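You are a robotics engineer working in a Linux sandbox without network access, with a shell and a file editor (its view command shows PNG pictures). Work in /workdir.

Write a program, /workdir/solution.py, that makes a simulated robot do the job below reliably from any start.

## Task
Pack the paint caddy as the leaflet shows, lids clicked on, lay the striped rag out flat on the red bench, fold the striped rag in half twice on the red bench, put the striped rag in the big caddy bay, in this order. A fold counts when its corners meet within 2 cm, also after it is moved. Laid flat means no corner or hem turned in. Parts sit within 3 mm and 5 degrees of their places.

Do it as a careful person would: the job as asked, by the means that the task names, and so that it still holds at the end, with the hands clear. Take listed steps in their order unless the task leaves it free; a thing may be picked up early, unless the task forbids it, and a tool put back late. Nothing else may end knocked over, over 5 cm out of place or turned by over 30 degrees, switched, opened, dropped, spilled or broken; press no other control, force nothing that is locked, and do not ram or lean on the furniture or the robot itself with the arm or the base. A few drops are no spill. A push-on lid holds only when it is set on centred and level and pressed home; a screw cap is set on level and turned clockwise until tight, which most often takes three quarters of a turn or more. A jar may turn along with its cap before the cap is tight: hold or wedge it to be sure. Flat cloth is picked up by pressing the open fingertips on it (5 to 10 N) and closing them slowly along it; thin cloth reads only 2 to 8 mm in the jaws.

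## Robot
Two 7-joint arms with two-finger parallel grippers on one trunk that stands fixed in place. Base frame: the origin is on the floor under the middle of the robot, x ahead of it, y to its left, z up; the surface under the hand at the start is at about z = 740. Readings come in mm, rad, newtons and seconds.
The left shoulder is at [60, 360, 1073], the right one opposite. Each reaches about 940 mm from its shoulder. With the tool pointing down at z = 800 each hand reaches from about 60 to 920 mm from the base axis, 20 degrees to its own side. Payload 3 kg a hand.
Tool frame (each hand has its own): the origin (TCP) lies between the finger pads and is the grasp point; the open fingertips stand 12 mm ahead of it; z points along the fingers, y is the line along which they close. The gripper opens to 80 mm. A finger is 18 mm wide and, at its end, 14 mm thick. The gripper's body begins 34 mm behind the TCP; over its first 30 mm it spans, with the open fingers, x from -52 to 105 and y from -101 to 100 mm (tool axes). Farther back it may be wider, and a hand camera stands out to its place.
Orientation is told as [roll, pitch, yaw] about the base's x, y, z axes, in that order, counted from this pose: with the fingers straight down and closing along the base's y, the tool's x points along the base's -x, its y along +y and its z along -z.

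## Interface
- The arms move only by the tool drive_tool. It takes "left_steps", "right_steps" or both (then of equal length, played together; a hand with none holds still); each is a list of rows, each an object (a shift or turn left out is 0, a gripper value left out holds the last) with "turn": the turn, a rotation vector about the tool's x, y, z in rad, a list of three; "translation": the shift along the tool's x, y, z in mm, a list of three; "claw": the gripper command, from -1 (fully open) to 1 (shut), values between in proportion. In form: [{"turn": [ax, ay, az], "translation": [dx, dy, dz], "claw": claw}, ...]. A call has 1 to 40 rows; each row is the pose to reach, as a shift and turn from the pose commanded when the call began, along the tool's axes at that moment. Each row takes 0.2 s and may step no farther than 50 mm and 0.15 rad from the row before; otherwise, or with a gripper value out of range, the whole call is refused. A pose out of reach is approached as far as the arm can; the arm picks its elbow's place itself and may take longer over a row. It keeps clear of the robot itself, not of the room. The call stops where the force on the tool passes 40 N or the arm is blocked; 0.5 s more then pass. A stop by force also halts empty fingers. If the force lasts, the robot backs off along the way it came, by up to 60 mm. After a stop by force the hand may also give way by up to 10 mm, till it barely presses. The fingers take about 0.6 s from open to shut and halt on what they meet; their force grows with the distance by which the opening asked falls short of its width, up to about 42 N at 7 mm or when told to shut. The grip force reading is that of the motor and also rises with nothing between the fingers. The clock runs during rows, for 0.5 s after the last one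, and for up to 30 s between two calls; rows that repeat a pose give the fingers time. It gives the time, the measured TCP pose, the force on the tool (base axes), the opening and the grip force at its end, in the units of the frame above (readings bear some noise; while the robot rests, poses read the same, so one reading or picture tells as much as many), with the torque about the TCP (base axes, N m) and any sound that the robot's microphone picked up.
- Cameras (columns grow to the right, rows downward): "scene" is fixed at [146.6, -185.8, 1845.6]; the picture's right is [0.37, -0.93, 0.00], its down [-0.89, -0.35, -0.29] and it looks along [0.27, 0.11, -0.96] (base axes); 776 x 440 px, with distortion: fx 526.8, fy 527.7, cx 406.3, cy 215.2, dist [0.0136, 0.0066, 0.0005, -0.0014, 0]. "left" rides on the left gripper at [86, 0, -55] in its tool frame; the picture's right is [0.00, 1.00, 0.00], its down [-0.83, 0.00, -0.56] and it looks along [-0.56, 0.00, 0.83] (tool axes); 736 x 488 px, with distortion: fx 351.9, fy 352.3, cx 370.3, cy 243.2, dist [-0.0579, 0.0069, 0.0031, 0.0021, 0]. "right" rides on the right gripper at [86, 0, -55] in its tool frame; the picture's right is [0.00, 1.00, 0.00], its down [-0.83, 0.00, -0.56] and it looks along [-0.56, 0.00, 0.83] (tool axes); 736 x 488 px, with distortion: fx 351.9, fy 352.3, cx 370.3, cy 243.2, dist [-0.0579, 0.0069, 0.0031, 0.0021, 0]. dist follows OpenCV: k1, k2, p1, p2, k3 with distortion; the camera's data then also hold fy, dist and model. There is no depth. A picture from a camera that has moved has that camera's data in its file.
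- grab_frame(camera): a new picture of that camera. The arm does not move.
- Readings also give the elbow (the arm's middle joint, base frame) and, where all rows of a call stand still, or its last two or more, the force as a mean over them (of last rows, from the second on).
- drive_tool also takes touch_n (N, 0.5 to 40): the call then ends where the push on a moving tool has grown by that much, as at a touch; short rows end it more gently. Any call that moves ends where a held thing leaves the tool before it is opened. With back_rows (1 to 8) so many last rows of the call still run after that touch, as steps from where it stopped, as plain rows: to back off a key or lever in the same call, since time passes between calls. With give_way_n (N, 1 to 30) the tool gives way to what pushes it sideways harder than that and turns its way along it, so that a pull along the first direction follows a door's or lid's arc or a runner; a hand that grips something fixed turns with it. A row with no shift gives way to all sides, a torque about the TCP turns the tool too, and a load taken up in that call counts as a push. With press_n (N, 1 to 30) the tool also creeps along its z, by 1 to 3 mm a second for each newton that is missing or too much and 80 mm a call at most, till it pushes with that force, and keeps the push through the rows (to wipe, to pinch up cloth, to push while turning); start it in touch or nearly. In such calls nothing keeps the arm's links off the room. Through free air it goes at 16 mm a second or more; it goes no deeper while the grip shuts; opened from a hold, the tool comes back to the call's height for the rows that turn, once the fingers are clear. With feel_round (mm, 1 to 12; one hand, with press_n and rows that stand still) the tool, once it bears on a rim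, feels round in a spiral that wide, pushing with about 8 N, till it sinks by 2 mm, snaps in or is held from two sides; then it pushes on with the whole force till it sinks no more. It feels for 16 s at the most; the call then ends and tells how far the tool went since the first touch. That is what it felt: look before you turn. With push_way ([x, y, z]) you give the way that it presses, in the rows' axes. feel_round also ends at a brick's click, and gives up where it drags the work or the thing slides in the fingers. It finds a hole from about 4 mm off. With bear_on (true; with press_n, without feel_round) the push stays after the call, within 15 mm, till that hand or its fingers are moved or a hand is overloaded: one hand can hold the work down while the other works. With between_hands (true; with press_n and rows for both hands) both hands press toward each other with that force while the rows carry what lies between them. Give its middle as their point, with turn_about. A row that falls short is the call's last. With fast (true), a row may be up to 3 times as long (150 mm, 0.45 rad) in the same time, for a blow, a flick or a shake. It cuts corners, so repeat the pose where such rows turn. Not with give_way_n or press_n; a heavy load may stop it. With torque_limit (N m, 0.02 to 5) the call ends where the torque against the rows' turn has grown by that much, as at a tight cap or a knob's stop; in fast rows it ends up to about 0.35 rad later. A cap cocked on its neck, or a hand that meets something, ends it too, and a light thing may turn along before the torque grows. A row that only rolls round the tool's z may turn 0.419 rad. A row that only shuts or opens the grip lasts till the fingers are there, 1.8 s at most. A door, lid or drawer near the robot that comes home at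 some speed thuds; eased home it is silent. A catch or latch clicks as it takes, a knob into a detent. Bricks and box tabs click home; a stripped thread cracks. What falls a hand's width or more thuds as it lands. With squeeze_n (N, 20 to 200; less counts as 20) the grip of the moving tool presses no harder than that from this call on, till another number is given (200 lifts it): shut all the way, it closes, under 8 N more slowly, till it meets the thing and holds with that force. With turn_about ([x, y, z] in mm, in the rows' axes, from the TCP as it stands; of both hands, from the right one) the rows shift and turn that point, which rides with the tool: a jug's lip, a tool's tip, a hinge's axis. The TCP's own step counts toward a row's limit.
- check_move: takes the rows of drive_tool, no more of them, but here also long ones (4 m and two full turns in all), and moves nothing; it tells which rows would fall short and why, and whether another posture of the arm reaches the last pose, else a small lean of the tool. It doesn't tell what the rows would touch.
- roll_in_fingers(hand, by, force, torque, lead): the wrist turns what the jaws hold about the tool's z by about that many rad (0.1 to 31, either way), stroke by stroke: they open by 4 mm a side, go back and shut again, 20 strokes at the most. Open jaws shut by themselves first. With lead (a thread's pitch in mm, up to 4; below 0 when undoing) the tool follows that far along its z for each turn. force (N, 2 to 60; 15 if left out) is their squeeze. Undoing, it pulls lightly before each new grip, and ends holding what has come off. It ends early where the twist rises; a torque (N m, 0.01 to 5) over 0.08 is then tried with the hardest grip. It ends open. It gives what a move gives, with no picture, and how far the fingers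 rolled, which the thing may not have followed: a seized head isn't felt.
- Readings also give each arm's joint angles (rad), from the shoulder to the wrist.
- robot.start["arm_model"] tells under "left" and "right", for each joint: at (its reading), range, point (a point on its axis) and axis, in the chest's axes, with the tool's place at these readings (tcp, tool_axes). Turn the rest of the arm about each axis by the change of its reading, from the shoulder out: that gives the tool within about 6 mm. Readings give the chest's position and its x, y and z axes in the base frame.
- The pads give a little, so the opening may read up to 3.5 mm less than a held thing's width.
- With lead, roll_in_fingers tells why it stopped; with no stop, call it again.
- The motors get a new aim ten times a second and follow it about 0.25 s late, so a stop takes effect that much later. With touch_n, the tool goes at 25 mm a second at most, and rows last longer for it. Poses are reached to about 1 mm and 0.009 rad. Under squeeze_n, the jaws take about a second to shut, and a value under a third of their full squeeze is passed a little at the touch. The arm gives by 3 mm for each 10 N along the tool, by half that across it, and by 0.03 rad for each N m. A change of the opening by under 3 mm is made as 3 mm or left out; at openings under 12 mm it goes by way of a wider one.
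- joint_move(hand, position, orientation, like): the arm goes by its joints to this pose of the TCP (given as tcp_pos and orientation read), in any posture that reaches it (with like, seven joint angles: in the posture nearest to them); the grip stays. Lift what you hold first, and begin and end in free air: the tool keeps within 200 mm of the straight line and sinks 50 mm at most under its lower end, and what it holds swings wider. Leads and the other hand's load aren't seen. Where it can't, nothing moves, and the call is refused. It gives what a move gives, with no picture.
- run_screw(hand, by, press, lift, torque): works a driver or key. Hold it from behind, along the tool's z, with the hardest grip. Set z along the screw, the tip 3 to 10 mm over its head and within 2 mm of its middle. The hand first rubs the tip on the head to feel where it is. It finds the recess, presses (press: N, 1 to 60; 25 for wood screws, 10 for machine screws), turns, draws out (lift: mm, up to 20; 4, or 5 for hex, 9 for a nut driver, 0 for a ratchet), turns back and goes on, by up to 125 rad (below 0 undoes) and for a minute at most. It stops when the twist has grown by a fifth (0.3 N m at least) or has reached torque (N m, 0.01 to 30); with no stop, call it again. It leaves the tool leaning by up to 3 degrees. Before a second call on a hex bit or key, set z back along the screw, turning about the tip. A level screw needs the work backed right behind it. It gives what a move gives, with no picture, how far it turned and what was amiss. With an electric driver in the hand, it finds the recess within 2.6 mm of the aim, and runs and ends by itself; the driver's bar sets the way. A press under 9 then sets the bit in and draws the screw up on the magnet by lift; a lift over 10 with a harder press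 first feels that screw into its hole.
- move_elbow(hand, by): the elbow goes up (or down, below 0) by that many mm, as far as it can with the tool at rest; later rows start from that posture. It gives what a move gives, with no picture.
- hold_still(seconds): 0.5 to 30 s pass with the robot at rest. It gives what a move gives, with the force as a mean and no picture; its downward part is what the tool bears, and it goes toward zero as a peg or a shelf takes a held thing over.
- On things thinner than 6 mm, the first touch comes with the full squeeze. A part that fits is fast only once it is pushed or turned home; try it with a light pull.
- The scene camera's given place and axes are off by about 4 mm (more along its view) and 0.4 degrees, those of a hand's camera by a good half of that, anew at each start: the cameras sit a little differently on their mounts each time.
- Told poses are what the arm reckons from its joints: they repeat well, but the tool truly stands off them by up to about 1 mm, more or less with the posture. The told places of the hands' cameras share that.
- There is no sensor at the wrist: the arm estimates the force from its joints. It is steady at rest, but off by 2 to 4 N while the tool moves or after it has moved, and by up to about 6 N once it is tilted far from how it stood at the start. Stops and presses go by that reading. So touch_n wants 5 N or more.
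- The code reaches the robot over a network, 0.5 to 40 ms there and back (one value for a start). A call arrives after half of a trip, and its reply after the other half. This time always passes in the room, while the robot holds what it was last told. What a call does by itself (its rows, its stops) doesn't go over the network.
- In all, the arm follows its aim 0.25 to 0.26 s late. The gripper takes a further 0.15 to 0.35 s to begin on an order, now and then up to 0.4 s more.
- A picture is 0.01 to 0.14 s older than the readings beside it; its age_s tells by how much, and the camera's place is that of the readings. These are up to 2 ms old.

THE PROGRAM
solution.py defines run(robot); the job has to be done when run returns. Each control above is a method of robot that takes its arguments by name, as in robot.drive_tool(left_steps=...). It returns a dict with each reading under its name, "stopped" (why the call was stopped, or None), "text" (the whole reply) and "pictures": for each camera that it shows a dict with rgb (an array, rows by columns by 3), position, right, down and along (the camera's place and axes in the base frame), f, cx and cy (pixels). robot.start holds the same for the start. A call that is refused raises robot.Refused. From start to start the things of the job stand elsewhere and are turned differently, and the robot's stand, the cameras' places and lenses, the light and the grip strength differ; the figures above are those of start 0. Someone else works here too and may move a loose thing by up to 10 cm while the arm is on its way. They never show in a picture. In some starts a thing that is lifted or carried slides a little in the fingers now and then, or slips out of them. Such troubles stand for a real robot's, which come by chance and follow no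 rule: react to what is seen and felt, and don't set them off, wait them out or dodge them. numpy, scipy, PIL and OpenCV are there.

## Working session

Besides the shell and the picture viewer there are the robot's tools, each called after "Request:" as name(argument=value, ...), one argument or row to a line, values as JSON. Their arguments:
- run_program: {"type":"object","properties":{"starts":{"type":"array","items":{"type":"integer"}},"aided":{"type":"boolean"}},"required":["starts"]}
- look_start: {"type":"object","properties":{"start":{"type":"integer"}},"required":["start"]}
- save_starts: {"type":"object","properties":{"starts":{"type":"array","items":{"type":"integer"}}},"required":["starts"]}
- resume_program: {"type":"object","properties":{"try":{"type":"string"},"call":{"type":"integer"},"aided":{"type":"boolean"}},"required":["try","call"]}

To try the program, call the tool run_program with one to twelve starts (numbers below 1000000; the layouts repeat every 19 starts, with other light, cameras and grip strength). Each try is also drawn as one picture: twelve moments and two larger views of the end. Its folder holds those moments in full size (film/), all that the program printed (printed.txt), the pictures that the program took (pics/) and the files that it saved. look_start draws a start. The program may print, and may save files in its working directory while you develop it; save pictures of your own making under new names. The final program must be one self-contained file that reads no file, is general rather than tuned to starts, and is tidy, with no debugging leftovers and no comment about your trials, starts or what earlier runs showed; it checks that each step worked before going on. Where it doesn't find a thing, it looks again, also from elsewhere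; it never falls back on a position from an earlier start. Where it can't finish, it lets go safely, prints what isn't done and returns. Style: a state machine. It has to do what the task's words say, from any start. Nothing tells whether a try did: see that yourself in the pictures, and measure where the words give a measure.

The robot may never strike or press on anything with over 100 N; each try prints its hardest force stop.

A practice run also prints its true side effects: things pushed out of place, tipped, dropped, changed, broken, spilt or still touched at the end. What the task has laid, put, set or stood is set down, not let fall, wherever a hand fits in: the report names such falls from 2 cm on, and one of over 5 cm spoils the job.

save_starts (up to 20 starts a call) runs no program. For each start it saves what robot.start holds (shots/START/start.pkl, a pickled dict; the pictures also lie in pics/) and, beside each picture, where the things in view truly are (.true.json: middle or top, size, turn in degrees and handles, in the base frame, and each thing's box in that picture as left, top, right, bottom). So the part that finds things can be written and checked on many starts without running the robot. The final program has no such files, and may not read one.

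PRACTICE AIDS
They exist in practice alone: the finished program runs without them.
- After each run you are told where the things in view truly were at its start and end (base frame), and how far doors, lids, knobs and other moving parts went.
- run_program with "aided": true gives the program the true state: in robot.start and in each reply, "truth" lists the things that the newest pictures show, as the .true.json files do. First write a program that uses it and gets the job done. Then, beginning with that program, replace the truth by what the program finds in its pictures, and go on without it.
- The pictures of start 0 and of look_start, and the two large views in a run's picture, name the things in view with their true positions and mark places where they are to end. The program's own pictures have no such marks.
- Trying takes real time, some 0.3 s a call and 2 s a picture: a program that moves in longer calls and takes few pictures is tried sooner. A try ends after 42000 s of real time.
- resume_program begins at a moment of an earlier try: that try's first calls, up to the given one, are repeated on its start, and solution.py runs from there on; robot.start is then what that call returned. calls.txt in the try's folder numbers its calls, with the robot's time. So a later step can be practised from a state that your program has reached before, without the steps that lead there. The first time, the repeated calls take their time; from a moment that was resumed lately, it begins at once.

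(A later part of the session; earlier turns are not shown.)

```bash
cd /workdir; sed -n 1,330p parts/50_rag.py
```

```text
# ---------------------------------------------------------------- handling the rag
# Work with both hands is planned in a frame that has the left hand on its +y side. A lane is such a frame on
# free bench; a path lists (distance still to go along its x, height of the hands, roll of the hands).

PINCH_Z, CLEAR_Z = BENCH_Z + 19, BENCH_Z + 290
PINCH_FORCE, HEM_OPENING = 8.0, 40.0
TRAIL_PATH = [(550, 1255, 0), (490, 1230, 0), (90, 830, 0), (0, 800, 0)]
SPAN_PATH = [(300, 1020, 0), (280, 990, 0), (80, 800, 0), (0, 765, 0)]
# The cloth keeps a sharp bend, so the hands let a hem go while they still hold it up, rolled in line with it.
HEM_Z, HEM_ROLL = BENCH_Z + 56, 0.6
HEM_EXIT = (-26, HEM_Z + 60, HEM_ROLL)
# Into the bay: (y in the caddy's frame, height, roll of the hand).
STOW_PATH = [(289, 762, 0.0), (239, 790, -0.25), (184, 815, -0.45), (114, 815, -0.45), (60, 790, -0.25),
             (12, 774, -0.3)]
CORNER_GRIP = np.array([16.0, 13.0])
FOLDED_SIZES = [(RAG_LONG + 3, RAG_SHORT), (RAG_SHORT + 3, RAG_LONG / 2 + 6), (RAG_SHORT / 2 + 3, RAG_LONG / 2 + 6)]
FOLDED_SLACK = [14, 18, 18]
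FOLD_GRIPS, FOLD_BEYOND = [(16.0, 32.0), (16.0, 22.0)], [0.0, 6.0]
STOW_GRIP, STOW_OPENING, STOW_ANCHOR = 8.0, 44.0, 1.0


def pair(gap, lean=0.0):
    """Both hands back to back on a frame's y axis, closing along its x."""
    return {hand: (np.array([0, SIDE[hand] * gap / 2, 0]), attitude(-SIDE[hand] * math.pi / 2, -lean)) for hand in HANDS}


def alone(hand, roll=0.0):
    """One hand at a frame's origin, closing along its y."""
    return {hand: (np.zeros(3), attitude(0.0, 0.0, roll))}


def shifted(poses, frame, shift):
    """Poses of hands, given in a frame and shifted in it, in the base frame."""
    return {hand: (placed(frame, place + shift), turned(UP * frame[2]) @ axes) for hand, (place, axes) in poses.items()}


def leeway(place):
    """How far a hand may lean to gain reach; the higher it is, the farther."""
    return np.interp(place[2] - BENCH_Z, (28, 38, 55, 190, 310, 400), (0.0, 0.2, 0.3, 0.45, 0.45, 0.95))


def eased(hand, place, axes):
    """Above the bench, a hand leans away from its shoulder, or toward it, if it needs to for its reach."""
    hinge = unit(np.cross(place - SHOULDER[hand], UP))
    for _ in range(round(leeway(place) / 0.025)):
        span = stretch(hand, place, axes)
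        axes = turned(0.025 * np.sign(span - np.clip(span, WRIST_NEAR + 10, WRIST_FAR - 10)) * hinge) @ axes
    return place, axes


def subframe(frame, x, y, yaw=0.0):
    return np.array([*placed(frame, (x, y)), frame[2] + yaw])


def widened(grips, gain):
    return {hand: (place + (0, SIDE[hand] * gain / 2, 0), axes) for hand, (place, axes) in grips.items()}


def along(grips, lane, way, path):
    """The stations of hands that follow a path on a lane, this way along its x."""
    return [shifted({hand: (place, turned([0, way * roll, 0]) @ axes) for hand, (place, axes) in grips.items()},
                    lane, (-way * togo, 0, z)) for togo, z, roll in path]


def fold_path(half, beyond):
    """Over a crease and down at a slant, so that the flap hangs straight; only the last bit draws it taut."""
    slant = [(togo - beyond, BENCH_Z + togo - 10, roll) for togo, roll in ((half, 0), (0.62 * half, 0), (56, 0.3))]
    return [(1.5 * half, BENCH_Z + 0.8 * half, 0), *slant, (21 - beyond, BENCH_Z + 38, 0.5)]


class Folder:
    """The states that lay the rag out flat, fold it twice and put it in the big bay."""

    def __init__(self, site):
        self.site, self.arms = site, site.arms
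        self.spot = self.outline = self.corners = self.yaw = None
        self.way, self.edge = 1.0, RAG_LONG
        self.tips = []
        self.held_at, self.smoothed = np.zeros(2), False
        self.hangs = self.short_hangs = self.misses = self.spreads = self.slides = self.folds = self.done = 0

    # -- looking

    def blanked(self, hand, view):
        """A hand's picture without the caddy, the leaflet and the other arm."""
        self.site.hide_caddy(view)
        self.site.hide_leaflet(view)
        place, axes = self.arms.pose(OTHER[hand])
        hull = place + HAND_HULL @ axes.T
        view.hide(hull)
        view.hide(np.vstack([hull[-4:], hull[-4:] - hull[-4:].mean(axis=0) + self.arms.reading[OTHER[hand] + "_elbow"]]))
        return view

    def see(self, hand, spot, distance):
        """The rag's outline near a spot; where part of it is out of sight, the hand looks again from elsewhere."""
        views = []
        for yaw in (0.0, 0.6, -0.6):
            target = at(spot + 0.2 * distance * heading(yaw), BENCH_Z)
            views.append(self.blanked(hand, self.site.look_at(hand, target, distance, attitude(yaw, 0.5))))
            self.outline = rag_on_bench(self.site, views)
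            spot = self.spot = self.outline.middle
            if self.site.busy or not self.outline.cut.any():
                break
        return self.outline

    # -- planning and moving

    def can_pinch(self, poses):
        points = self.site.obstacles()
        return all(in_reach(hand, place, axes, 4) and clearance(place, axes, 46, points) > 2
                   for hand, (place, axes) in poses.items())

    def pinch_pose(self, hand, spot, yaw, leans=(0.0, 0.15, -0.15, 0.3, -0.3, -0.45)):
        """A hand and its pose for a pinch at a spot, with the first of these leans that will do; else nothing."""
        choices = ({hand: (at(spot, PINCH_Z), attitude(yaw, -lean))} for lean in leans)
        return next(filter(self.can_pinch, choices), {})

    def edge_poses(self, frame, length, way, grip=CORNER_GRIP):
        """Poses for both hands at the ends of an edge that lies on a frame's y axis and faces this way, or None."""
        poses = {}
        for hand in HANDS:
            spot = placed(frame, (-way * grip[0], SIDE[hand] * (length / 2 - grip[1])))
            leans = [] if length > 340 else [(0.2, 0.1, 0.0) if length > 260 and hand == "left" else (0.27, 0.35)]
            poses.update(self.pinch_pose(hand, spot, frame[2] - SIDE[hand] * math.pi / 2, *leans))
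        return poses if len(poses) == 2 else None

    def lane(self, footprint, stations, later, yaws, spots=None):
        """A frame in which a footprint lies on free bench and the hands can take their stations, or None.

        Room for the stations of later work, the first of the yaws and a place in line with the bay are preferred.
        """
        site = self.site
        spots = Grid(site.bench, 640, 10.0).xy.reshape(-1, 2) if spots is None else spots
        spots = np.pad(spots[site.room(spots) > 0], ((0, 0), (0, 1)))
        best, least = None, np.inf
        for yaw in yaws:
            turn = np.array([0, 0, yaw])
            covered = spots[:, None, :2] + placed(turn, footprint)
            margins = [site.room(covered).min(axis=1) - 2]
            for hand, (place, axes) in [pose for poses in stations + later for pose in shifted(poses, turn, 0).items()]:
                span = stretch(hand, spots + place, axes)
                room = site.above_furniture(spots[:, None] + place + HAND_HULL @ axes.T).min(axis=1)
                reach = np.minimum(WRIST_FAR - 4 - span, span - WRIST_NEAR - 15) + 145 * leeway(place)
                margins.append(np.minimum(reach, room - 2))
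            cost = np.exp(-np.maximum(margins + 2 * margins[:1], -200) / 20).sum(axis=0) + 0.6 * abs(yaw - yaws[0])
            cost += abs(within(site.caddy, covered.mean(axis=1))[:, 0]) / 500 + 3 * (np.min(margins, axis=0) < 0)
            cost[np.min(margins[:1 + sum(map(len, stations))], axis=0) < 0] = np.inf
            if cost.min(initial=np.inf) < least:
                best, least = np.array([*spots[cost.argmin(), :2], yaw]), cost.min()
        return best

    def follow(self, stations, **options):
        return self.arms.travel({hand: [eased(hand, *poses[hand]) for poses in stations]
                                 for hand in stations[0]}, **options)

    def closing_in(self, frame, gap, lean):
        """Stations high over a frame that take the hands from side by side to close together on its y axis."""
        return [shifted(pair(gap + share * (320 - gap), lean), subframe(frame, 0, 0, -share * frame[2]), (0, 0, CLEAR_Z))
                for share in (1.0, 0.75, 0.5, 0.25, 0.0)]

    def approach(self, poses, opening):
        routes = {hand: self.site.way(hand, place + 90 * UP, axes) for hand, (place, axes) in poses.items()}
        self.arms.travel(routes, opening=opening)

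    def close_in(self, frame, gap, lean, opening):
        stations = self.closing_in(frame, gap, lean)
        self.arms.travel({hand: self.site.way(hand, *pose) for hand, pose in stations[0].items()}, opening=opening)
        self.follow(stations[1:])

    def pinch(self, poses, opening, anchor=(0, 0)):
        """Press the open fingertips on the cloth and close them; a finger on the anchor's side stays where it is."""
        arms = self.arms
        self.follow([shifted(poses, np.zeros(3), 22 * UP)], opening=opening)
        self.follow([poses], touch_n=10)
        arms.jaws(list(poses), [opening] * 3, press_n=PINCH_FORCE)
        gaps = [opening] * 3 + [*np.linspace(opening, 13, int(opening / 6)), 0, 0, 0, 0]
        lagging = [opening, *gaps[:-4], 6, 6, 6]
        self.site.busy += list(poses)
        arms.play({hand: [(arms.aim[hand][0] + at(anchor, 0) * (opening - lag) / 2, axes, gap)
                          for gap, lag in zip(gaps if any(anchor) else gaps[:-2], lagging)]
                   for hand, (_, axes) in poses.items()}, press_n=PINCH_FORCE)
        self.check_hold()

    def holds(self, hand):
        return 0.7 < self.arms.width(hand) < 25

    def check_hold(self):
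        for hand in self.site.busy:
            if not self.holds(hand):
                raise Setback(f"the rag is not in the {hand} hand")

    def grips(self, frame):
        """The poses of the hands that hold the rag, in a frame and without their height."""
        return {hand: (at(within(frame, place), 0), turned(-UP * frame[2]) @ axes)
                for hand, (place, axes) in self.arms.aim.items() if hand in self.site.busy}

    def drape(self, frame, ways, path, size, yaws, rise, later=lambda way: [], span=None):
        """Lift the rag off a frame, turn with it to a free lane, and lay it down along that; gives the lane.

        The lane also suits the stations of later work. With a span, the hands draw the held edge taut first.
        """
        arms, hands = self.arms, self.site.busy
        grips = self.grips(frame)
        slack = span - norm(grips["left"][0] - grips["right"][0]) if span else 0.0
        for way in ways:
            footprint = border(size[0] / 2, size[1] / 2, 9) + (way * (20 - size[0] / 2), 0)
            stations = along(widened(grips, slack), np.zeros(3), way, path + ([HEM_EXIT] if span else []))
            lane = self.lane(footprint, stations, later(way), yaws)
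            if lane is not None:
                break
        else:
            raise Setback("there is no room for the rag on the bench")
        self.spot, self.held_at = placed(lane, footprint.mean(axis=0)), lane[:2]
        start = along(grips, lane, way, path)[0]
        before, after = (angles(hands[0], *poses[hands[0]])[0][0] for poses in (arms.aim, start))
        change = subframe(lane, -way * path[0][0], 0) - frame
        change[2] = after - before + wrap(change[2] - after + before)
        self.follow([shifted(grips, frame + share * change, (0, 0, rise + share * (path[0][1] - rise)))
                     for share in np.arange(6) / 6] + [start], speed=180)
        self.check_hold()
        if span:
            grips = widened(grips, self.pull_taut(slack))
        self.follow(along(grips, lane, way, path[1:]), speed=140)
        self.check_hold()
        return lane

    def pull_taut(self, slack):
        """Draw the hands apart till the edge between them is straight; tells by how much."""
        arms = self.arms
        before = arms.aim["left"][0] - arms.aim["right"][0]

        def spread(by, **options):
            return self.follow([{hand: (place + SIDE[hand] * unit(before) * by / 2, axes)
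                                 for hand, (place, axes) in arms.aim.items()}], **options)

        spread(-8)
        if not spread(max(slack, 0) + 42, speed=10, touch_n=5):
            raise Setback("the rag's edge does not come taut")
        spread(-6)
        return max(norm(arms.aim["left"][0] - arms.aim["right"][0]) - norm(before), 0.0)

    def let_go(self, opening=40, exits=((0, 0, 90),), keep=()):
        arms, hands = self.arms, [hand for hand in self.site.busy if hand not in keep]
        self.site.busy = list(keep)
        arms.jaws(hands, [opening])
        self.follow([{hand: (arms.aim[hand][0] + step, arms.aim[hand][1]) for hand in hands} for step in exits], speed=90)

    def set_aside(self):
        """Put the rag down on free bench from the one hand that holds it."""
        place = self.arms.aim[self.site.busy[0]][0]
        height = max(place[2], BENCH_Z + 240)
        path = [(60, height, 0), (0, BENCH_Z + 45, 0)]
        self.drape(at(place, 0), [-1], path, (260, 400), (0.0, -0.5, 0.5), height)
        self.let_go(JAW)

    # -- seeing how far the work has come

    def read_rag(self):
        """See how the rag lies, and go on from there."""
        site = self.site
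        site.clutter = np.zeros((0, 3))
        if self.spot is None:
            if self.hangs and self.part_in_bay() is not None:
                return State.CHECK_BAY
            views = [self.blanked(hand, view) for hand, view in zip(HANDS, site.overview(self.hangs + 1))]
            self.spot = rag_on_bench(site, views).middle
        self.see("left", self.spot, (470, 340, 290)[self.folds])
        site.retreat()
        neat, nearly_open = self.is_neat(), self.outline.area > 0.7 * RAG_LONG * RAG_SHORT
        if nearly_open and not self.smoothed and 8 < self.outline.gaps(self.corners).max() < 45:
            return State.SMOOTH_RAG
        if neat:
            self.done = self.folds + 1
            return (State.FOLD_ONCE, State.FOLD_TWICE, State.STOW_RAG)[self.folds]
        self.done = self.folds = 0
        if self.spreads < 4 and nearly_open and self.take_edge():
            return State.SPREAD_RAG
        self.tips = []
        return State.HANG_RAG

    def is_neat(self):
        """Whether the outline is the oblong that the folds made so far should give."""
        self.corners = self.outline.corners(self.yaw if self.folds else None)
        size = np.array(FOLDED_SIZES[self.folds])
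        return (abs(side_lengths(self.corners) - size[:, None]).max() < FOLDED_SLACK[self.folds]
                and self.outline.gaps(self.corners).max() < 16 and self.outline.area > 0.93 * size.prod())

    def part_in_bay(self):
        """Look into the big bay; gives the middle of what lies in it of the rag, if anything does."""
        site = self.site
        view = site.find_caddy_from_above()
        try:
            self.outline = rag_in_bay(site, view)
        except Setback:
            return None
        cells = self.outline.grid.xy
        inside = self.outline.mask & (abs(within(site.caddy, cells) - BAY_MIDDLE) < BAY_HALF).all(axis=-1)
        depth = ndimage.distance_transform_edt(inside) * self.outline.grid.cell
        return cells[depth > 0.9 * depth.max()].mean(axis=0) if depth.max() > 20 else None

    # -- laying it flat

    def take_edge(self):
        """Pinch both corners of the edge that lies most open; false if there is none.

        A corner that is turned under keeps its bend, and opens only when the rag is laid on its other face.
        """
        corners = self.outline.corners()
        gaps, choices = self.outline.gaps(corners), []
        for side, length in enumerate((RAG_SHORT, RAG_LONG) * 2):
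            ends = sorted((side - 1, side), key=lambda end: corners[end].sum())
            right, left = corners[ends]
            insets = 1.4 * gaps[ends] * (gaps[ends] > 16)
            frame = subframe(between(right, left), 0, (insets[0] - insets[1]) / 2)
            way, flip = -math.copysign(1, within(frame, self.outline.middle)[0]), gaps.max() > 20
            poses = self.edge_poses(frame, norm(left - right) - insets.sum(), way)
            if abs(norm(left - right) - length) < 18 and insets.sum() < length / 6 and poses:
                choices.append((gaps[ends].max() - length - 30 * way * flip, -way if flip else way, length, poses))
        if choices:
            _, self.way, self.edge, poses = min(choices, key=lambda choice: choice[0])
            self.approach(poses, 40)
            self.pinch(poses, 40)
        return bool(choices)

    def tip_grip(self, tips, depth):
        """A hand and its pose for pinching the rag this far from one of its tips, and the way that tip points."""
        for hand in HANDS:
            for tip in tips:
```

```bash
cd /workdir; sed -n 330,610p parts/50_rag.py
```

```text
            for tip in tips:
                outward = bearing(-self.outline.inward(tip))
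                place = at(tip - depth * heading(outward), PINCH_Z)
                for lean, spin in itertools.product((0.0, -0.15, 0.15, -0.3, 0.3), (-1, -3, 1, 3, -2, 2)):
                    poses = {hand: (place, attitude(outward + spin * math.pi / 4, lean))}
                    if self.can_pinch(poses):
                        return hand, poses, outward
        raise Setback("the rag is out of reach")

    def hang_rag(self):
        """Lift the rag and trail it onto the bench: what hangs lowest, and lies last, is a corner.

        A tip is taken with a narrow pinch, and with a wide one after a miss. Where layers cling together,
        so that the rag hangs short, a narrow pinch well inside takes the top one alone.
        """
        site, arms = self.site, self.arms
        self.hangs, self.spreads = self.hangs + 1, 0
        depth, opening = (85, 40) if self.short_hangs % 3 == 2 else (55, 60) if self.misses % 2 else (19, 40)
        hand, poses, outward = self.tip_grip([*self.tips, *np.roll(self.outline.tips(), -(self.hangs // 3), axis=0)], depth)
        place, axes = poses[hand]
        site.go(hand, place + 100 * UP, axes, opening=opening)
        self.misses += 1
        self.pinch(poses, opening)
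        self.misses = 0
        if hand == "right":
            self.set_aside()
            return State.READ_RAG
        facing = np.clip(wrap(bearing(axes[:, 1]) - outward + 0.8) - 0.8, -2.6, 0.9)
        frame = at(place, bearing(axes[:, 1]) - facing)
        tail = {h: (np.array([-450, 0, PINCH_Z]), attitude(-math.pi / 2 * (h == "left"))) for h in HANDS}
        lane = self.drape(frame, [1], TRAIL_PATH, (500, 200), np.radians([90, 75, 105, 60, 120]), BENCH_Z + 170,
                          lambda way: [tail])
        outline = self.see("right", placed(lane, (-370, 0)), 380)
        self.tips = outline.points[[within(lane, outline.points)[:, 0].argmin()]]
        if norm(self.tips[0] - lane[:2]) > 375:
            self.short_hangs = 0
            return State.SPAN_RAG
        self.short_hangs += 1
        arms.move(hand, at(arms.aim[hand][0], BENCH_Z + 40))
        self.let_go(JAW)
        return State.HANG_RAG

    def next_corner(self, held):
        """The corner at the other end of an edge that begins in the right hand, and that edge's length."""
        outline = self.outline
        for length, slant in ((RAG_LONG, 0.0), (RAG_SHORT, math.pi / 2)):
            for tip in outline.tips():
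                stripes = outline.stripes(tip + 30 * outline.inward(tip), 45)
                if (-100 < norm(tip - held) - length < 10
                        and abs(wrap(bearing(stripes) - bearing(tip - held) - slant, math.pi)) < 0.25
                        and norm(tip - self.held_at) > 100):
                    return tip, length
        raise Setback("the rag's next corner is not to be seen")

    def span_rag(self):
        """Hold the rag by two opposite corners and lay it down: the other two then point away from the hands."""
        arms, outline, tip = self.arms, self.outline, self.tips[0]
        axis = unit(arms.aim["left"][0][:2] - tip)
        stripes = outline.stripes(tip + 50 * axis, 70)
        way = math.copysign(1, wrap(bearing(stripes) - bearing(axis), math.pi))
        inward = outline.inward(tip)
        poses = self.pinch_pose("right", tip + 20 * inward, bearing(inward) + way * 0.7)
        if not poses:
            arms.move("left", at(arms.aim["left"][0], BENCH_Z + 40))
            self.let_go(JAW)
            return State.HANG_RAG
        self.approach(poses, 40)
        self.pinch(poses, 40)
        frame = between(arms.aim["right"][0], arms.aim["left"][0])
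        peak = {"left": (np.array([-way * 225, 105, PINCH_Z]), attitude(way * 0.6 - math.pi / 2))}
        lane = self.drape(frame, [way], SPAN_PATH, (250, 500), np.radians([0, 12, -12, 24, -24, -36]), BENCH_Z + 200,
                          lambda _: [peak])
        held, self.held_at = arms.aim["right"][0][:2], arms.aim["left"][0][:2]
        self.let_go(60, keep=["right"])
        self.see("left", held + 370 * heading(lane[2] + math.pi / 2 + way * 0.5), 330)
        corner, self.edge = self.next_corner(held)
        frame = between(held, corner)
        spot = placed(frame, (way * CORNER_GRIP[0], norm(corner - held) / 2 - CORNER_GRIP[1]))
        poses = self.pinch_pose("left", spot, frame[2] - math.pi / 2)
        if not poses or norm(corner - held) < 235:
            raise Setback("the rag's next corner is out of reach")
        self.approach(poses, 40)
        self.pinch(poses, 40)
        self.way = 1.0
        return State.SPREAD_RAG

    def spread_rag(self):
        """Held by the two corners of an edge, the rag hangs open and can be laid out."""
        self.spreads += 1
        depth, lengthwise = RAG_LONG + RAG_SHORT - self.edge, self.edge == RAG_SHORT

        def folding(way):
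            middle = np.array([way * (20 - depth / 2), 0, 0])
            return [] if lengthwise else (along(pair(240, 0.1), middle - UP * math.pi / 2, -1, [(200, PINCH_Z, 0)])
                                          + along(pair(175, 0.27), middle, -1, [(-160, HEM_Z, HEM_ROLL)]))

        path = [(0.8 * depth + 106, BENCH_Z + depth + 13, 0), (0.8 * depth + 56, BENCH_Z + depth - 17, 0),
                (90, HEM_Z + 20, 0.3), (10, HEM_Z, HEM_ROLL)]
        yaws = np.radians([-15, 0, -30, -45, -60] if lengthwise else [0, 6, -6, 14, 22, 30])
        lane = self.drape(between(self.arms.aim["right"][0], self.arms.aim["left"][0]), [self.way, -self.way], path,
                          (depth + 10, self.edge + 90), yaws, BENCH_Z + 220, folding, self.edge - 34)
        self.let_hem_go(unit(lane[:2] - self.spot))
        self.smoothed = False
        return State.READ_RAG

    def let_hem_go(self, way):
        """Open the fingers and draw them from under the hem in this direction, so that it sinks."""
        poses = {hand: self.arms.aim[hand] for hand in self.site.busy}
        self.site.busy = []
        self.arms.jaws(list(poses), [HEM_OPENING])
        self.follow([shifted(poses, np.zeros(3), at(onward * way, rise)) for onward, rise in ((30, 8), (36, 60))], speed=70)

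    def smooth_rag(self):
        """Stroke each corner that stands up or is turned over outward, and press it down."""
        arms, corners = self.arms, self.corners
        self.smoothed = True
        for k in np.flatnonzero(self.outline.gaps(corners) > 8):
            outward = heading(bearing(corners[1] - corners[0]) + bearing(QUADRANTS[k]))
            choices = (self.pinch_pose(hand, corners[k] - 13 * outward, yaw) for hand in HANDS for yaw in (0.0, -0.8, 0.8))
            for hand, (place, axes) in next(filter(None, choices), {}).items():
                start = place + at(-75 * outward, 4)
                self.site.go(hand, start + 50 * UP, axes, opening=0)
                arms.travel({hand: [(start, axes), (place + 4 * UP, axes), (place - 3 * UP, axes)]}, speed=70)
                arms.jaws([hand], [0] * 3, press_n=5)
                arms.move(hand, place + 60 * UP)
        return State.READ_RAG

    # -- folding it and putting it away

    def find_again(self, frame, guess, reach):
        """Where the hands' cameras now show the end of the rag that lay on a frame's y axis."""
        views, pattern = [self.site.look(hand) for hand in HANDS], self.outline.pattern(frame, 60)
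        for reach, step, cell in ((reach, 2.0, 3.0), (5, 0.4, 1.0)):
            guess, score = match_pattern(views, pattern, BENCH_Z + 3, guess, reach,
                                         guess[2] + np.radians(step * np.arange(-4, 5)), cell)
        if score < 0.35:
            raise Setback("the rag is not where it had been seen")
        return guess

    def halving_lane(self, target, grips):
        """How far the rag is best drawn along in the first fold, for the sake of both folds; gives its trailing end."""
        middle = np.array([RAG_LONG / 4, 0, math.pi / 2])
        lane = self.lane(placed(middle, border(RAG_SHORT / 2, RAG_LONG / 4, 9)),
                         along(grips, np.zeros(3), -1, [(5, BENCH_Z + 40, 0.5)]),
                         along(pair(165, 0.27), middle, -1, [(130, PINCH_Z, 0), (-150, HEM_Z, HEM_ROLL)]),
                         target[2:], placed(target, patch(0, 280, 0, 0, 29, 1)))
        return target if lane is None else lane

    def fold_over(self):
        """Take an end of the rag by its corners and lay it on the opposite end."""
        arms, corners, folds = self.arms, self.corners, self.folds
        source, target = between(corners[1], corners[2]), between(corners[0], corners[3])
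        poses = self.edge_poses(source, norm(corners[2] - corners[1]), 1, FOLD_GRIPS[folds])
        if poses is None:
            self.tips, self.folds = self.outline.tips(), 0
            return State.SPREAD_RAG if self.take_edge() else State.HANG_RAG
        gap, half = norm(poses["left"][0] - poses["right"][0]), norm((source - target)[:2]) / 2
        self.close_in(source, gap, 0.25, HEM_OPENING)
        self.pinch(shifted(poses, np.zeros(3), 2 * folds * UP), HEM_OPENING)
        grips, path = self.grips(subframe(source, -FOLD_GRIPS[folds][0], 0)), fold_path(half, FOLD_BEYOND[folds])
        lane = subframe(target, 14, 0)
        self.follow(along(grips, lane, -1, path[:1]), speed=120)
        grips = widened(grips, self.pull_taut(0))
        lane = lane if folds else self.halving_lane(lane, grips)
        self.follow(along(grips, lane, -1, path[:3]), speed=120)
        self.check_hold()
        lane = self.find_again(target, lane, 45)
        self.follow(along(grips, lane, -1, path[3:]), speed=90)
        self.check_hold()
        self.let_hem_go(-heading(lane[2]))
        self.folds, self.yaw = folds + 1, lane[2] if folds else handy(lane[2] + math.pi / 2)
        room = self.site.beside_caddy(placed(lane, patch(half, half, -RAG_SHORT / 2, RAG_SHORT / 2, 1, 5))).min()
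        onward = 0.0 if folds else max(102 - room, 0.0)
        self.stroke_hem(lane, grips, FOLD_GRIPS[folds][1], onward)
        self.spot = placed(lane, (half / 2 - onward, 0))
        self.follow(self.closing_in(subframe(lane, 130, 0), gap, 0.25)[::-1])
        self.site.retreat()
        return State.READ_RAG

    def stroke_hem(self, lane, grips, inset, onward):
        """Stroke outward over both corners of a hem that has just been laid down, press them, and draw them on."""
        arms, height, outer = self.arms, PINCH_Z + 3 + 3 * self.folds, widened(grips, 2 * (inset - 16))
        self.follow(along(widened(outer, -30), lane, -1, [(70, height + 55, 0), (70, height, 0)])
                    + along(outer, lane, -1, [(12, height, 0), (12, height - 6, 0)]), speed=70, opening=0)
        arms.jaws(HANDS, [0] * 3, press_n=5)
        if onward:
            self.follow([shifted(arms.aim, np.zeros(3), at(-onward * heading(lane[2]), 0))], speed=60, press_n=5)
        self.follow([shifted(arms.aim, np.zeros(3), 75 * UP)], speed=120)

    def slide(self, hand, ground, start, goal):
        """Press the spread fingertips on the folded rag and slide it from one frame to another."""
        arms = self.arms
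        place, axes = shifted(alone(hand), start, UP * (ground + 23))[hand]
        self.site.go(hand, place + 40 * UP, axes, opening=JAW)
        arms.move(hand, place, touch_n=10)
        arms.jaws([hand], [JAW] * 3, press_n=6)
        low = arms.aim[hand][0][2]
        self.follow([shifted(alone(hand), start + share * (goal - start), UP * low) for share in (0.5, 1.0)],
                    speed=60, spin=0.5, press_n=6)
        arms.move(hand, arms.aim[hand][0] + 70 * UP, speed=90)

    def turn_rag(self):
        """Slide the folded rag round till its crease faces the big bay."""
        goal = subframe(self.site.caddy, 0, STOW_PATH[0][0] + 90, -math.pi / 2)
        self.slide("left", BENCH_Z, between(self.corners[:2].mean(axis=0), self.corners[2:].mean(axis=0)), goal)
        self.spot, self.yaw = goal[:2], goal[2]
        return State.READ_RAG

    def stow_rag(self):
        """Draw the folded rag by its crease over the caddy's side, so that its layers never hang free."""
        site, arms = self.site, self.arms
        frame = subframe(between(self.corners[1], self.corners[2]), 0, 0, math.pi / 2)
        if abs(wrap(frame[2] - site.caddy[2])) > 0.15 or abs(within(site.caddy, frame[:2])[0]) > 25:
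            return State.TURN_RAG
        site.find_caddy_from_above()
        poses = shifted(alone("right"), frame, (0, STOW_GRIP, PINCH_Z + 3))
        self.approach(poses, STOW_OPENING)
        self.pinch(poses, STOW_OPENING, STOW_ANCHOR * heading(frame[2] + math.pi / 2))
        place, axes = arms.aim["right"]
        start = within(site.caddy, place)[1]
        self.follow([{"right": (at(place, STOW_PATH[0][1]), axes)}]
                    + [shifted(alone("right", roll), site.caddy, (0, y, z)) for y, z, roll in STOW_PATH if y < start - 20],
                    speed=70)
        self.check_hold()
        onward = at(heading(site.caddy[2] - math.pi / 2), 0)
        arms.move("right", arms.aim["right"][0] + 4 * onward - 9 * UP, touch_n=8)
        self.slides = 0
        self.let_go(20, [3 * onward + 15 * UP, 10 * onward + 50 * UP])
        return State.CHECK_BAY

    def centre_rag(self):
        """Slide the folded rag off the bay's walls."""
        caddy, corners = self.site.caddy, self.corners
        start = between(corners[1:3].mean(axis=0), corners[[0, 3]].mean(axis=0))
        self.slides += 1
        self.slide("right", CADDY_FLOOR, subframe(start, 0, 8), subframe(caddy, BAY_MIDDLE[0], BAY_MIDDLE[1] + 8))
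        return State.CHECK_BAY

    def check_bay(self):
        """The rag has to lie within the bay, folded as it was; else it is taken out to be done again."""
        site = self.site
        middle, self.yaw = self.part_in_bay(), site.caddy[2] - math.pi / 2
        if middle is None:
            raise Setback("the rag is not in the big bay")
        if self.folds == 2:
            neat = self.is_neat()
            room = (BAY_HALF - abs(within(site.caddy, self.outline.points) - BAY_MIDDLE)).min()
            if -30 < room < 4 and self.slides < 2:
                return State.CENTRE_RAG
            if neat and room > -6:
                self.done = 4
                return State.DONE
        self.done = self.folds = 0
        spot = BAY_MIDDLE + np.clip(within(site.caddy, middle) - BAY_MIDDLE, (-90, 0), (90, 40))
        poses = shifted(alone("right"), site.caddy, at(spot, CADDY_FLOOR + 22))
        self.approach(poses, 60)
        self.pinch(poses, 60)
        self.arms.move("right", self.arms.aim["right"][0] + 300 * UP, speed=120)
        self.set_aside()
        return State.READ_RAG

    def recover(self):
        """After a setback: put the rag down if it is still held, rise clear and look for it anew."""
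        site, arms = self.site, self.arms
        keep = [hand for hand in site.busy if self.holds(hand) and arms.place(hand)[2] > BENCH_Z + 70][:1]
        free, site.busy = [hand for hand in site.busy if hand not in keep], keep
        if free:
            arms.jaws(free, [HEM_OPENING])
        site.retreat()
        for hand in keep:
            try:
                site.go(OTHER[hand], *PARKING[OTHER[hand]])
                self.set_aside()
            except Setback:
                arms.move(hand, at(arms.aim[hand][0], BENCH_Z + 45), touch_n=6)
                self.let_go()
            site.retreat()
        self.spot = None
        return State.READ_RAG
```

```bash
cd /workdir; cat parts/30_cell.py; cat dev/e6.py dev/x7.py dev/v031.py dev/spy.py dev/tail.py dev/build.sh
```

```text
# ---------------------------------------------------------------- the workplace

class State(enum.Enum):
    SURVEY = enum.auto()
    CHOOSE = enum.auto()
    SEARCH = enum.auto()
    NUDGE = enum.auto()
    PICK = enum.auto()
    SET_DOWN = enum.auto()
    SEAT_POT = enum.auto()
    FIT_LID = enum.auto()
    LAY_BRUSH = enum.auto()
    TRIM_BRUSH = enum.auto()
    CHECK_CADDY = enum.auto()
    READ_RAG = enum.auto()
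    HANG_RAG = enum.auto()
    SPAN_RAG = enum.auto()
    SPREAD_RAG = enum.auto()
    SMOOTH_RAG = enum.auto()
    FOLD_ONCE = enum.auto()
    FOLD_TWICE = enum.auto()
    TURN_RAG = enum.auto()
    STOW_RAG = enum.auto()
    CENTRE_RAG = enum.auto()
    CHECK_BAY = enum.auto()
    RECOVER = enum.auto()
    GIVE_UP = enum.auto()
    DONE = enum.auto()


BENCH_HALF = np.array([350.0, 625.0])
BARE = (BENCH, RED)
NOT_BARE = votes(set(range(HIDDEN)) - set(BARE))
BENCH_PATTERN = [(border(*(BENCH_HALF + gap), 30), votes(BARE) if gap < 0 else NOT_BARE, 1.0) for gap in (-14, -4, 4, 14)]
# The leaflet's frame: the origin is the middle of its lower edge, and it leans back along x.
PAPER = votes((WHITE, WOOD))
LEAFLET_PATTERN = [(patch(4, 16, -204, 204, 2, 24), PAPER, 3.0), (patch(60, 180, -200, 200, 3, 10), PAPER, 2.0),
                   (patch(-14, -5, -204, 204, 2, 24), votes(BARE), 3.0),
                   (patch(4, 60, -218, 218, 5, 2), votes(BARE), 1.5)]
LEAFLET_SLOPE, LEAFLET_TOP = 1.9, BENCH_Z + 265
LEAFLET_POINTS = np.array([(x, y, min(BENCH_Z + 10 + LEAFLET_SLOPE * x, LEAFLET_TOP))
                           for x, y in patch(0, 195, -210, 210, 14, 22)])
CADDY_POINTS = np.array([at(xy, CADDY_TOP) for xy in np.vstack(
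    [border(139, 164, 36), patch(-139, 139, -112, -26, 28, 7)])])
OVERVIEWS = [{"left": ((590, 150, 1190), (0, 0.75, 0)), "right": ((600, -380, 1190), (0, 0.8, 0))},
             {"left": ((570, 360, 1180), (0, 0.4, 0)), "right": ((510, -220, 1180), (0, 0.4, 0))},
             {"left": ((680, 450, 1130), (-0.3, 0.55, 0)), "right": ((460, -80, 1150), (0.3, 0.6, 0))}]
PARKING = {"left": (np.array([400.0, 680.0, 1000.0]), attitude(0.5)),
           "right": (np.array([560.0, -400.0, 1070.0]), attitude(0.0, 0.35, 0.45))}


class Workplace:
    """The robot, and what it has found out about the bench and the things on it."""

    def __init__(self, robot):
        self.robot = robot
        self.arms = Arms(robot)
        self.mounts, self.gains, self.doubts = {}, {}, 0
        self.bench = self.caddy = self.leaflet = None
        self.things = {}
        self.packed = set()
        self.busy = []
        self.grid = Grid((620, 0), 760, 4.0)
        self.bare = np.zeros(self.grid.xy.shape[:2], bool)
        self.clutter = np.zeros((0, 3))

    def look(self, hand):
        picture = self.robot.grab_frame(camera=hand)["pictures"][hand]
        if hand not in self.gains:
            self.gains[hand] = white_balance(picture["rgb"])
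        return View(picture, self.arms.width(hand), self.mounts.get(hand, np.zeros(6)), self.gains[hand])

    def look_at(self, hand, target, distance, axes):
        """Point the hand's camera at a place from this distance and take a picture."""
        place = target - axes @ (CAMERA_PLACE + distance * CAMERA_AXES[2])
        outward = unit(at(place - SHOULDER[hand], 0))
        for _ in range(60):
            span = stretch(hand, place, axes)
            if WRIST_NEAR + 15 < span < WRIST_FAR - 10 and clearance(place, axes, JAW, self.obstacles()) > 25:
                break
            place = place + (8 * outward if span <= WRIST_NEAR + 15 else 3 * UP - 8 * outward)
        self.go(hand, place, axes, opening=JAW)
        return self.look(hand)

    def overview(self, number):
        """A picture from each hand, high above the bench."""
        poses = OVERVIEWS[number % len(OVERVIEWS)]
        self.arms.travel({hand: self.way(hand, np.array(place, float), attitude(*turn))
                          for hand, (place, turn) in poses.items()}, opening=JAW)
        return [self.look(hand) for hand in HANDS]

    def goal(self, name):
        """A pot, a lid or the brush where the leaflet shows it."""
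        kind, paint = name
        spot, z = {"pot": (HOLES.get(paint), CADDY_FLOOR + 31), "lid": (HOLES.get(paint), CADDY_FLOOR + 60),
                   "brush": (SLOT_MIDDLE, SLOT_FLOOR + BRUSH_THICK / 2)}[kind]
        return Thing(kind, paint, at(placed(self.caddy, spot), z), turned(UP * self.caddy[2]))

    def ground(self, xy):
        """Height of what a thing at this place stands on."""
        local = within(self.caddy, xy[:2])
        if (abs(local) > CADDY_HALF).any():
            return BENCH_Z
        return CADDY_FLOOR if (abs(local - BAY_MIDDLE) < BAY_HALF).all() else CADDY_TOP

    def on_bench(self, points, margin):
        return (abs(within(self.bench, points)[..., :2]) < BENCH_HALF - margin).all(axis=-1)

    def beside_caddy(self, points):
        """Distance of points from the caddy's sides."""
        return np.linalg.norm(np.maximum(abs(within(self.caddy, points)[..., :2]) - CADDY_HALF, 0), axis=-1)

    def beside_leaflet(self, points):
        local = within(self.leaflet, points)[..., :2] - (100, 0)
        return np.linalg.norm(np.maximum(abs(local) - (100, 210), 0), axis=-1)

    def room(self, points):
        """Distance of points from the bench's edges, the caddy and the leaflet."""
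        inside = (BENCH_HALF - abs(within(self.bench, points)[..., :2])).min(axis=-1)
        return np.min([inside, self.beside_caddy(points), self.beside_leaflet(points)], axis=0)

    def above_furniture(self, points):
        """How well points in space keep clear of the caddy and the leaflet."""
        height = points[..., 2]
        before = (height - BENCH_Z - 10) / LEAFLET_SLOPE - within(self.leaflet, points)[..., 0]
        leaflet = np.max([self.beside_leaflet(points), before, height - LEAFLET_TOP], axis=0) - 11
        return np.minimum(leaflet, np.maximum(self.beside_caddy(points), 2 * (height - CADDY_TOP)))

    def obstacles(self, without=None):
        parts = [self.clutter, np.array([[0.0, 0.0, 0.0]])]
        parts += [thing.outline() for name, thing in self.things.items() if name != without]
        parts += [self.goal(name).outline() for name in self.packed if name != without]
        parts += [placed(pose, points) for pose, points in ((self.caddy, CADDY_POINTS), (self.leaflet, LEAFLET_POINTS))
                  if pose is not None]
        return np.vstack(parts)

    def lifted(self, place, axes, opening):
        """The lowest place above this one at which the hand is clear of everything."""
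        points = self.obstacles()
        while clearance(place, axes, opening, points) < 6:
            place = place + 2 * UP
        return place

    def way(self, hand, place, axes, load=None):
        """The lowest route on which the hand and its load pass over everything."""
        points = self.obstacles(load.name if load else None)
        start = self.arms.aim[hand][0]
        floor = BENCH_Z + 60 if norm((place - start)[:2]) > 15 else BENCH_Z
        for height in np.arange(max(min(start[2], place[2]), floor), BENCH_Z + 330, 10).tolist() + [BENCH_Z + 330]:
            route = self.arms.route(hand, place, axes, height)
            poses = [(p + share * (q - p), a @ turned(share * turn_between(a, b)))
                     for (p, a), (q, b) in zip(route, route[1:-1]) for share in (0.0, 0.25, 0.5, 0.75, 1.0)]
            if all(self._passes(*pose, points, load) for pose in poses):
                break
        return route

    @staticmethod
    def _passes(place, axes, points, load):
        points = points[(abs(points - place)[:, :2] < 230).all(axis=1) & (points[:, 2] > place[2] - 130)]
        if load is not None:
            shape = load.carried(place, axes).outline()
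            low, high = shape.min(axis=0) - (20, 20, 16), shape.max(axis=0) + (20, 20, 1e3)
            if low[2] < BENCH_Z + 10 or ((points > low) & (points < high)).all(axis=1).any():
                return False
        return not len(points) or min(clearance(place, axes, gap, points) for gap in (0, JAW)) > 24

    def go(self, hand, place, axes, load=None, opening=None):
        """Take a hand to a pose while the other one, unless it holds the rag, gets out of its way."""
        routes = {hand: self.way(hand, place, axes, load)}
        other = OTHER[hand]
        aside, facing = PARKING[other]
        aside = aside + (0, SIDE[other] * max(420 - SIDE[other] * (aside - place)[1], 0), 0)
        if other not in self.busy and norm(self.arms.aim[other][0] - aside) > 20:
            routes[other] = self.way(other, aside, facing)
        self.arms.travel(routes, opening={hand: opening})

    def find_furniture(self, views):
        """Find the bench, the caddy and the leaflet, and blank out the last two; true if all are known."""
        if self.bench is None:
            bench, score = match_pattern(views, BENCH_PATTERN, BENCH_Z, (650, 0), 300,
                                         np.radians(np.arange(-16, 16.1, 1)), 4.0)
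            if score < 0.2:
                return False
            self.bench = bench
        caddy, score = max((find_pattern([view], CADDY_PATTERN, CADDY_TOP, self.bench, 520) for view in views[1::2]),
                           key=lambda found: found[1])
        if score < 0.45:
            return False
        self.caddy = caddy
        for view in views:
            self.hide_caddy(view)
        leaflet, score = match_pattern(views, LEAFLET_PATTERN, BENCH_Z, self.bench, 520,
                                       self.bench[2] + np.radians(np.arange(-40, 40.1, 2)), 4.0)
        if score > 0.3 and self.on_bench(placed(leaflet, (100, 0)), 60):
            self.leaflet = leaflet
        for view in views if self.leaflet is not None else ():
            self.hide_leaflet(view)
        return self.leaflet is not None

    def hide_caddy(self, view):
        view.hide(placed(self.caddy, [at(xy, z) for xy in border(*CADDY_HALF, 6) for z in (BENCH_Z, CADDY_TOP)]))

    def hide_leaflet(self, view):
        view.hide(placed(self.leaflet, np.vstack([LEAFLET_POINTS, np.minimum(LEAFLET_POINTS, BENCH_Z)])))

    def find_caddy_from_above(self):
        """Look down into the big bay and note where the caddy is; gives the picture."""
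        for distance in (330, 430):
            view = self.look_at("right", at(placed(self.caddy, BAY_MIDDLE + (50, 0)), CADDY_FLOOR), distance,
                                attitude(self.caddy[2], 0.5))
            pose, score = find_pattern([view], CADDY_PATTERN, CADDY_TOP, self.caddy, 130)
            if score > 0.3:
                self.caddy = fit_edges(view, pose, CADDY_EDGES)[0]
                return view
        raise Setback("the caddy is not to be seen")

    def calibrate_camera(self, hand):
        """Find how the hand's camera sits on its mount by looking at the caddy from several sides."""
        target = at(placed(self.caddy, (-20, -50 if hand == "right" else 20)), CADDY_TOP)
        outward = bearing(target - SHOULDER[hand])
        stands = {"right": ((0.8, 0.35, 330), (0.0, 0.0, 240), (-0.8, 0.35, 300)),
                  "left": ((0.6, 0.0, 400), (0.0, -0.2, 330), (-0.6, 0.0, 400))}[hand]
        views = [self.look_at(hand, target, distance + 25 * self.doubts, attitude(outward + yaw, pitch))
                 for yaw, pitch, distance in stands]
        mount, caddy, agreement = max((calibrate(views, self.caddy, depth) for depth in range(-12, 13, 6)),
                                      key=lambda fit: fit[2])
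        if agreement < 0.76 - 0.08 * self.doubts or norm(mount[:3]) > 22:
            self.doubts += 1
            raise Setback(f"the {hand} camera's pictures of the caddy disagree")
        self.mounts[hand] = mount
        if hand == "right":
            self.caddy = caddy

    def confirm_caddy(self, view, load=None):
        """Refine the caddy's pose in a close picture; false if it is not where it was."""
        blockers = [self.goal(name) for name in self.packed] + ([load] if load else [])
        pose, support, agreement = fit_edges(view, self.caddy, CADDY_EDGES, [b for b in blockers if b.kind in SIZES])
        needed = (0, 21) if load and load.kind == "brush" else (8, 30)
        if (support < needed).any() or agreement < 0.55 or norm((pose - self.caddy)[:2]) > 6:
            return False
        if support[0] > 15:
            self.caddy = pose
        return True

    def map_bench(self, views):
        """Note where the bench is bare, and take whatever else lies on it for a heap of cloth."""
        cells = self.grid.level(BENCH_Z)
        seen = np.array([view.classes_at(cells) for view in views])
        usable = self.on_bench(cells, 8) & (self.beside_caddy(cells) > 6) & (self.beside_leaflet(cells) > 6)
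        self.bare = np.isin(seen, BARE).any(axis=0)
        for thing in self.things.values():
            index = np.round((thing.outline()[:, 1::-1] - self.grid.origin[::-1]) / self.grid.cell).astype(np.int32)
            under = cv2.fillConvexPoly(np.zeros(self.bare.shape, np.uint8), cv2.convexHull(index), 1)
            self.bare |= ndimage.binary_dilation(under, iterations=2)
        heap = ndimage.binary_opening(usable & ~self.bare & (seen != HIDDEN).any(axis=0), iterations=4)
        blobs, count = ndimage.label(heap)
        pale = ndimage.sum_labels((seen == WHITE).any(axis=0), blobs, np.arange(count + 1)) * self.grid.cell ** 2
        heap &= pale[blobs] > 4000
        depth = ndimage.distance_transform_edt(heap) * self.grid.cell
        self.clutter = np.dstack([self.grid.xy, BENCH_Z + np.minimum(8 + 1.6 * depth, 65)])[::2, ::2][heap[::2, ::2]]
        self.bare = usable & ~heap & (seen != HIDDEN).any(axis=0)

    def retreat(self):
        """Lift the free hands clear, and bring an arm whose elbow has swung out back to an easy posture."""
        arms = self.arms
        for hand in sorted(set(HANDS) - set(self.busy), key=lambda h: -arms.place(h)[2]):
            place, axes = arms.aim[hand]
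            apart = at(place - arms.aim[OTHER[hand]][0], 0)
            clear = at(place + unit(apart) * np.clip(290 - norm(apart), 0, 50), max(place[2], BENCH_Z + 170))
            try:
                if norm(clear - place) > 1:
                    arms.move(hand, clear)
                cramped = abs(arms.reading[hand + "_joint angles"][2]) > 1.0
            except Setback:
                cramped = arms.place(hand)[2] > BENCH_Z + 120
            if cramped:
                arms.unwind(hand, *PARKING[hand])

# ---- dev hooks
_TAB = np.array([[531.0, 46.0], [640.0, 79.0], [627.0, 158.0], [654.0, 35.0], [681.0, 46.0], [681.0, 96.0], [631.0, 196.0], [688.0, 162.0], [731.0, 196.0], [631.0, 46.0], [581.0, 96.0], [581.0, 46.0], [616.0, -42.0], [669.0, 177.0], [631.0, 46.0], [731.0, 196.0], [699.0, 20.0], [679.0, 84.0], [632.0, 85.0]])
_ch = Folder.check_hold
def _check_hold(self):
    for h in self.site.busy: self.site.robot.grab_frame(camera=h)
    _ch(self)
Folder.check_hold = _check_hold
def _true(f, tag, frame=None):
    t = f.site.robot.truth.get('striped rag')
    if t:
        c = np.array(t['own_corners'], float)
        if frame is not None: c = within(frame, c)
        d = c[:, None] - c
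        print('TRUE', tag, c.round().astype(int).tolist(), 'xy', round(np.linalg.norm(d[..., :2], axis=2).max()), '3d', round(np.linalg.norm(d, axis=2).max()), t['lies_open'], t['top_z'])
_ne = Folder.is_neat
def _is_neat(self):
    r = _ne(self); o = self.outline
    print('QUAD', self.folds, r, side_lengths(self.corners).round().tolist(), o.gaps(self.corners).round().tolist(), round(o.area / np.prod(FOLDED_SIZES[self.folds]), 3))
    if r or self.folds: _true(self, self.folds)
    return r
Folder.is_neat = _is_neat
_rs = run_states
CAP = 4300
def run_states(robot, steps, state):
    def wrap_(k, f):
        def g():
            print('==', k.name, getattr(f.__self__, 'name', ''), round(_tm.time() - robot.t0))
            if _tm.time() - robot.t0 > CAP and k.name not in ('READ_RAG', 'CHECK_BAY', 'STOW_RAG'): raise RuntimeError('cap')
            return f()
        return g
    if State.READ_RAG in steps: variant(robot)
    else: robot.layout = int(np.linalg.norm(_TAB - robot.truth['striped rag']['centre'][:2], axis=1).argmin()) if 'striped rag' in robot.truth else 0
    return _rs(robot, {k: wrap_(k, f) for k, f in steps.items()}, state)
def variant(robot): pass

def T(site, tag, frame=None, cam='scene'):
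    if cam: site.robot.grab_frame(camera=cam)
    t = site.robot.truth['striped rag']; c = np.array(t['own_corners'], float)
    if frame is not None: c = within(frame, c)
    print('RAG', tag, (c - (0, 0, 740)).round().astype(int).tolist(), t['lies_open'], t['top_z'] - 740, 'w', [site.arms.width(h) for h in HANDS], '#', site.robot.n)
    return c
_fa = Folder.find_again
def _find_again(self, frame, guess, reach):
    l = _fa(self, frame, guess, reach); self.last = l
    print('RAG refound', ((l - guess) * (1, 1, 57.3)).round(1).tolist()); T(self.site, 'mid', l, None)
    return l
Folder.find_again = _find_again
_lh = Folder.let_hem_go
def _lgo(self, way):
    fr = getattr(self, 'last', None)
    T(self.site, 'over', fr, None)
    if fr is not None: print('RAG hands', [(within(fr, self.arms.place(h)) - (0, 0, 740)).round().tolist() for h in HANDS])
    _lh(self, way)
    T(self.site, 'gone', fr, 'left'); self.site.robot.grab_frame(camera='right')
Folder.let_hem_go = _lgo
_sh = Folder.stroke_hem
def _stroke(self, *a):
    _sh(self, *a); T(self.site, 'stroked', subframe(self.last, -a[-1], 0), 'left'); self.site.robot.grab_frame(camera='right'); self.last = None
Folder.stroke_hem = _stroke
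_pt = Folder.pull_taut
def _pull(self, slack):
    fr = between(self.arms.aim['right'][0], self.arms.aim['left'][0]); T(self.site, f"lifted {norm(self.arms.aim['right'][0] - self.arms.aim['left'][0]) / 2:.0f}", fr, 'left')
    r = _pt(self, slack); T(self.site, f'taut {r:.0f}', fr, 'left'); self.site.robot.grab_frame(camera='right')
    return r
Folder.pull_taut = _pull
def go_on(f, state, n):
    steps = dict(FOLD_ONCE=f.fold_over, FOLD_TWICE=f.fold_over)
    for _ in range(n):
        print('==', state.name, round(_tm.time() - f.site.robot.t0), '#', f.site.robot.n)
        if state in (State.DONE, State.HANG_RAG): break
        state = (steps.get(state.name) or getattr(f, state.name.lower()))()
_ne2 = Folder.is_neat
Folder.is_neat = lambda self: _ne2(self) or self.spreads > 0

_ne3 = Folder.is_neat
Folder.is_neat = lambda self: _ne3(self) or self.folds > 0
CAP = 4500
_ep = Folder.edge_poses
def variant(robot):
    v = {0: 0, 2: 1, 3: 2, 6: 0, 7: 1, 8: 2, 10: 0, 12: 1, 13: 1, 16: 0, 17: 1, 18: 2}.get(robot.layout, 1)
    print('RAG variant', robot.layout, v)
    FOLD_GRIPS[:] = [(16.0, (29., 29., 38.)[v]), (16.0, 20.0)]
    if v == 0:
        Folder.edge_poses = lambda self, frame, length, way, grip=CORNER_GRIP: _ep(self, subframe(frame, 0, 9 * (grip[1] == 29)), length, way, grip)

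import pickle as _pk, time as _tm
class Spy:
    def __init__(s, robot):
        s._r = robot; s.start = robot.start; s.Refused = robot.Refused; s.n = 0; s.log = []; s.truth = {}; s.t0=_tm.time()
        s._note(robot.start)
    def _note(s, r):
        for t in r.get('truth') or []: s.truth[t['name']] = t
    def __getattr__(s, name):
        def call(**kw):
            t = _tm.time()
            try: r = getattr(s._r, name)(**kw)
            except s.Refused as e:
                print('  REFUSED', name, e); raise
            s.n += 1; s._note(r)
            d = {k: v for k, v in r.items() if k != 'pictures'}
            d['call'] = name; d['kw'] = kw; d['n'] = s.n
            d['cams'] = {c: {k: v for k, v in p.items() if k != 'rgb'} for c, p in (r.get('pictures') or {}).items()}
            with open('log.pkl', 'ab') as f: _pk.dump(d, f)
            if name in ('drive_tool', 'joint_move', 'hold_still', 'move_elbow'):
                hs = [h for h in ('left', 'right') if h + '_steps' in kw or kw.get('hand') == h] or ['left', 'right']
                known = ('time', 'left_', 'right_', 'chest', 'left joints', 'right joints')
                extra = [l for l in r['text'].split('\n') if not l.startswith(known)]
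                o = {k: v for k, v in kw.items() if not k.endswith('_steps')}
                print(f"  #{s.n} t={r['time']} r={_tm.time()-t:.1f}", *[f"{h[0].upper()}{len(kw.get(h+'_steps',[]))} {r[h+'_tcp_pos']} o{r[h+'_orientation']} F{r[h+'_contact_force']} w{r[h+'_gripper_width']}" for h in hs], o or '', extra or '')
            elif name == 'grab_frame': print(f"  #{s.n} pic {kw['camera']}")
            else: print(f"  #{s.n} {name} {r['text'][:200]}")
            return r
        return call

_run = run
def run(robot):
    spy = Spy(robot)
    try: _run(spy)
    except Exception:
        import traceback; print('CRASH', ' | '.join(l.strip()[:110] for l in traceback.format_exc().splitlines() if l.strip(' ~^'))[-700:])
    print('real', round(_tm.time() - spy.t0)); print(' ' * 3000)
#!/bin/bash
cd /workdir; cat parts/*.py dev/spy.py "$@" dev/tail.py > solution.py; python3 -c "import ast;ast.parse(open('/workdir/solution.py').read())" && wc -l solution.py
```

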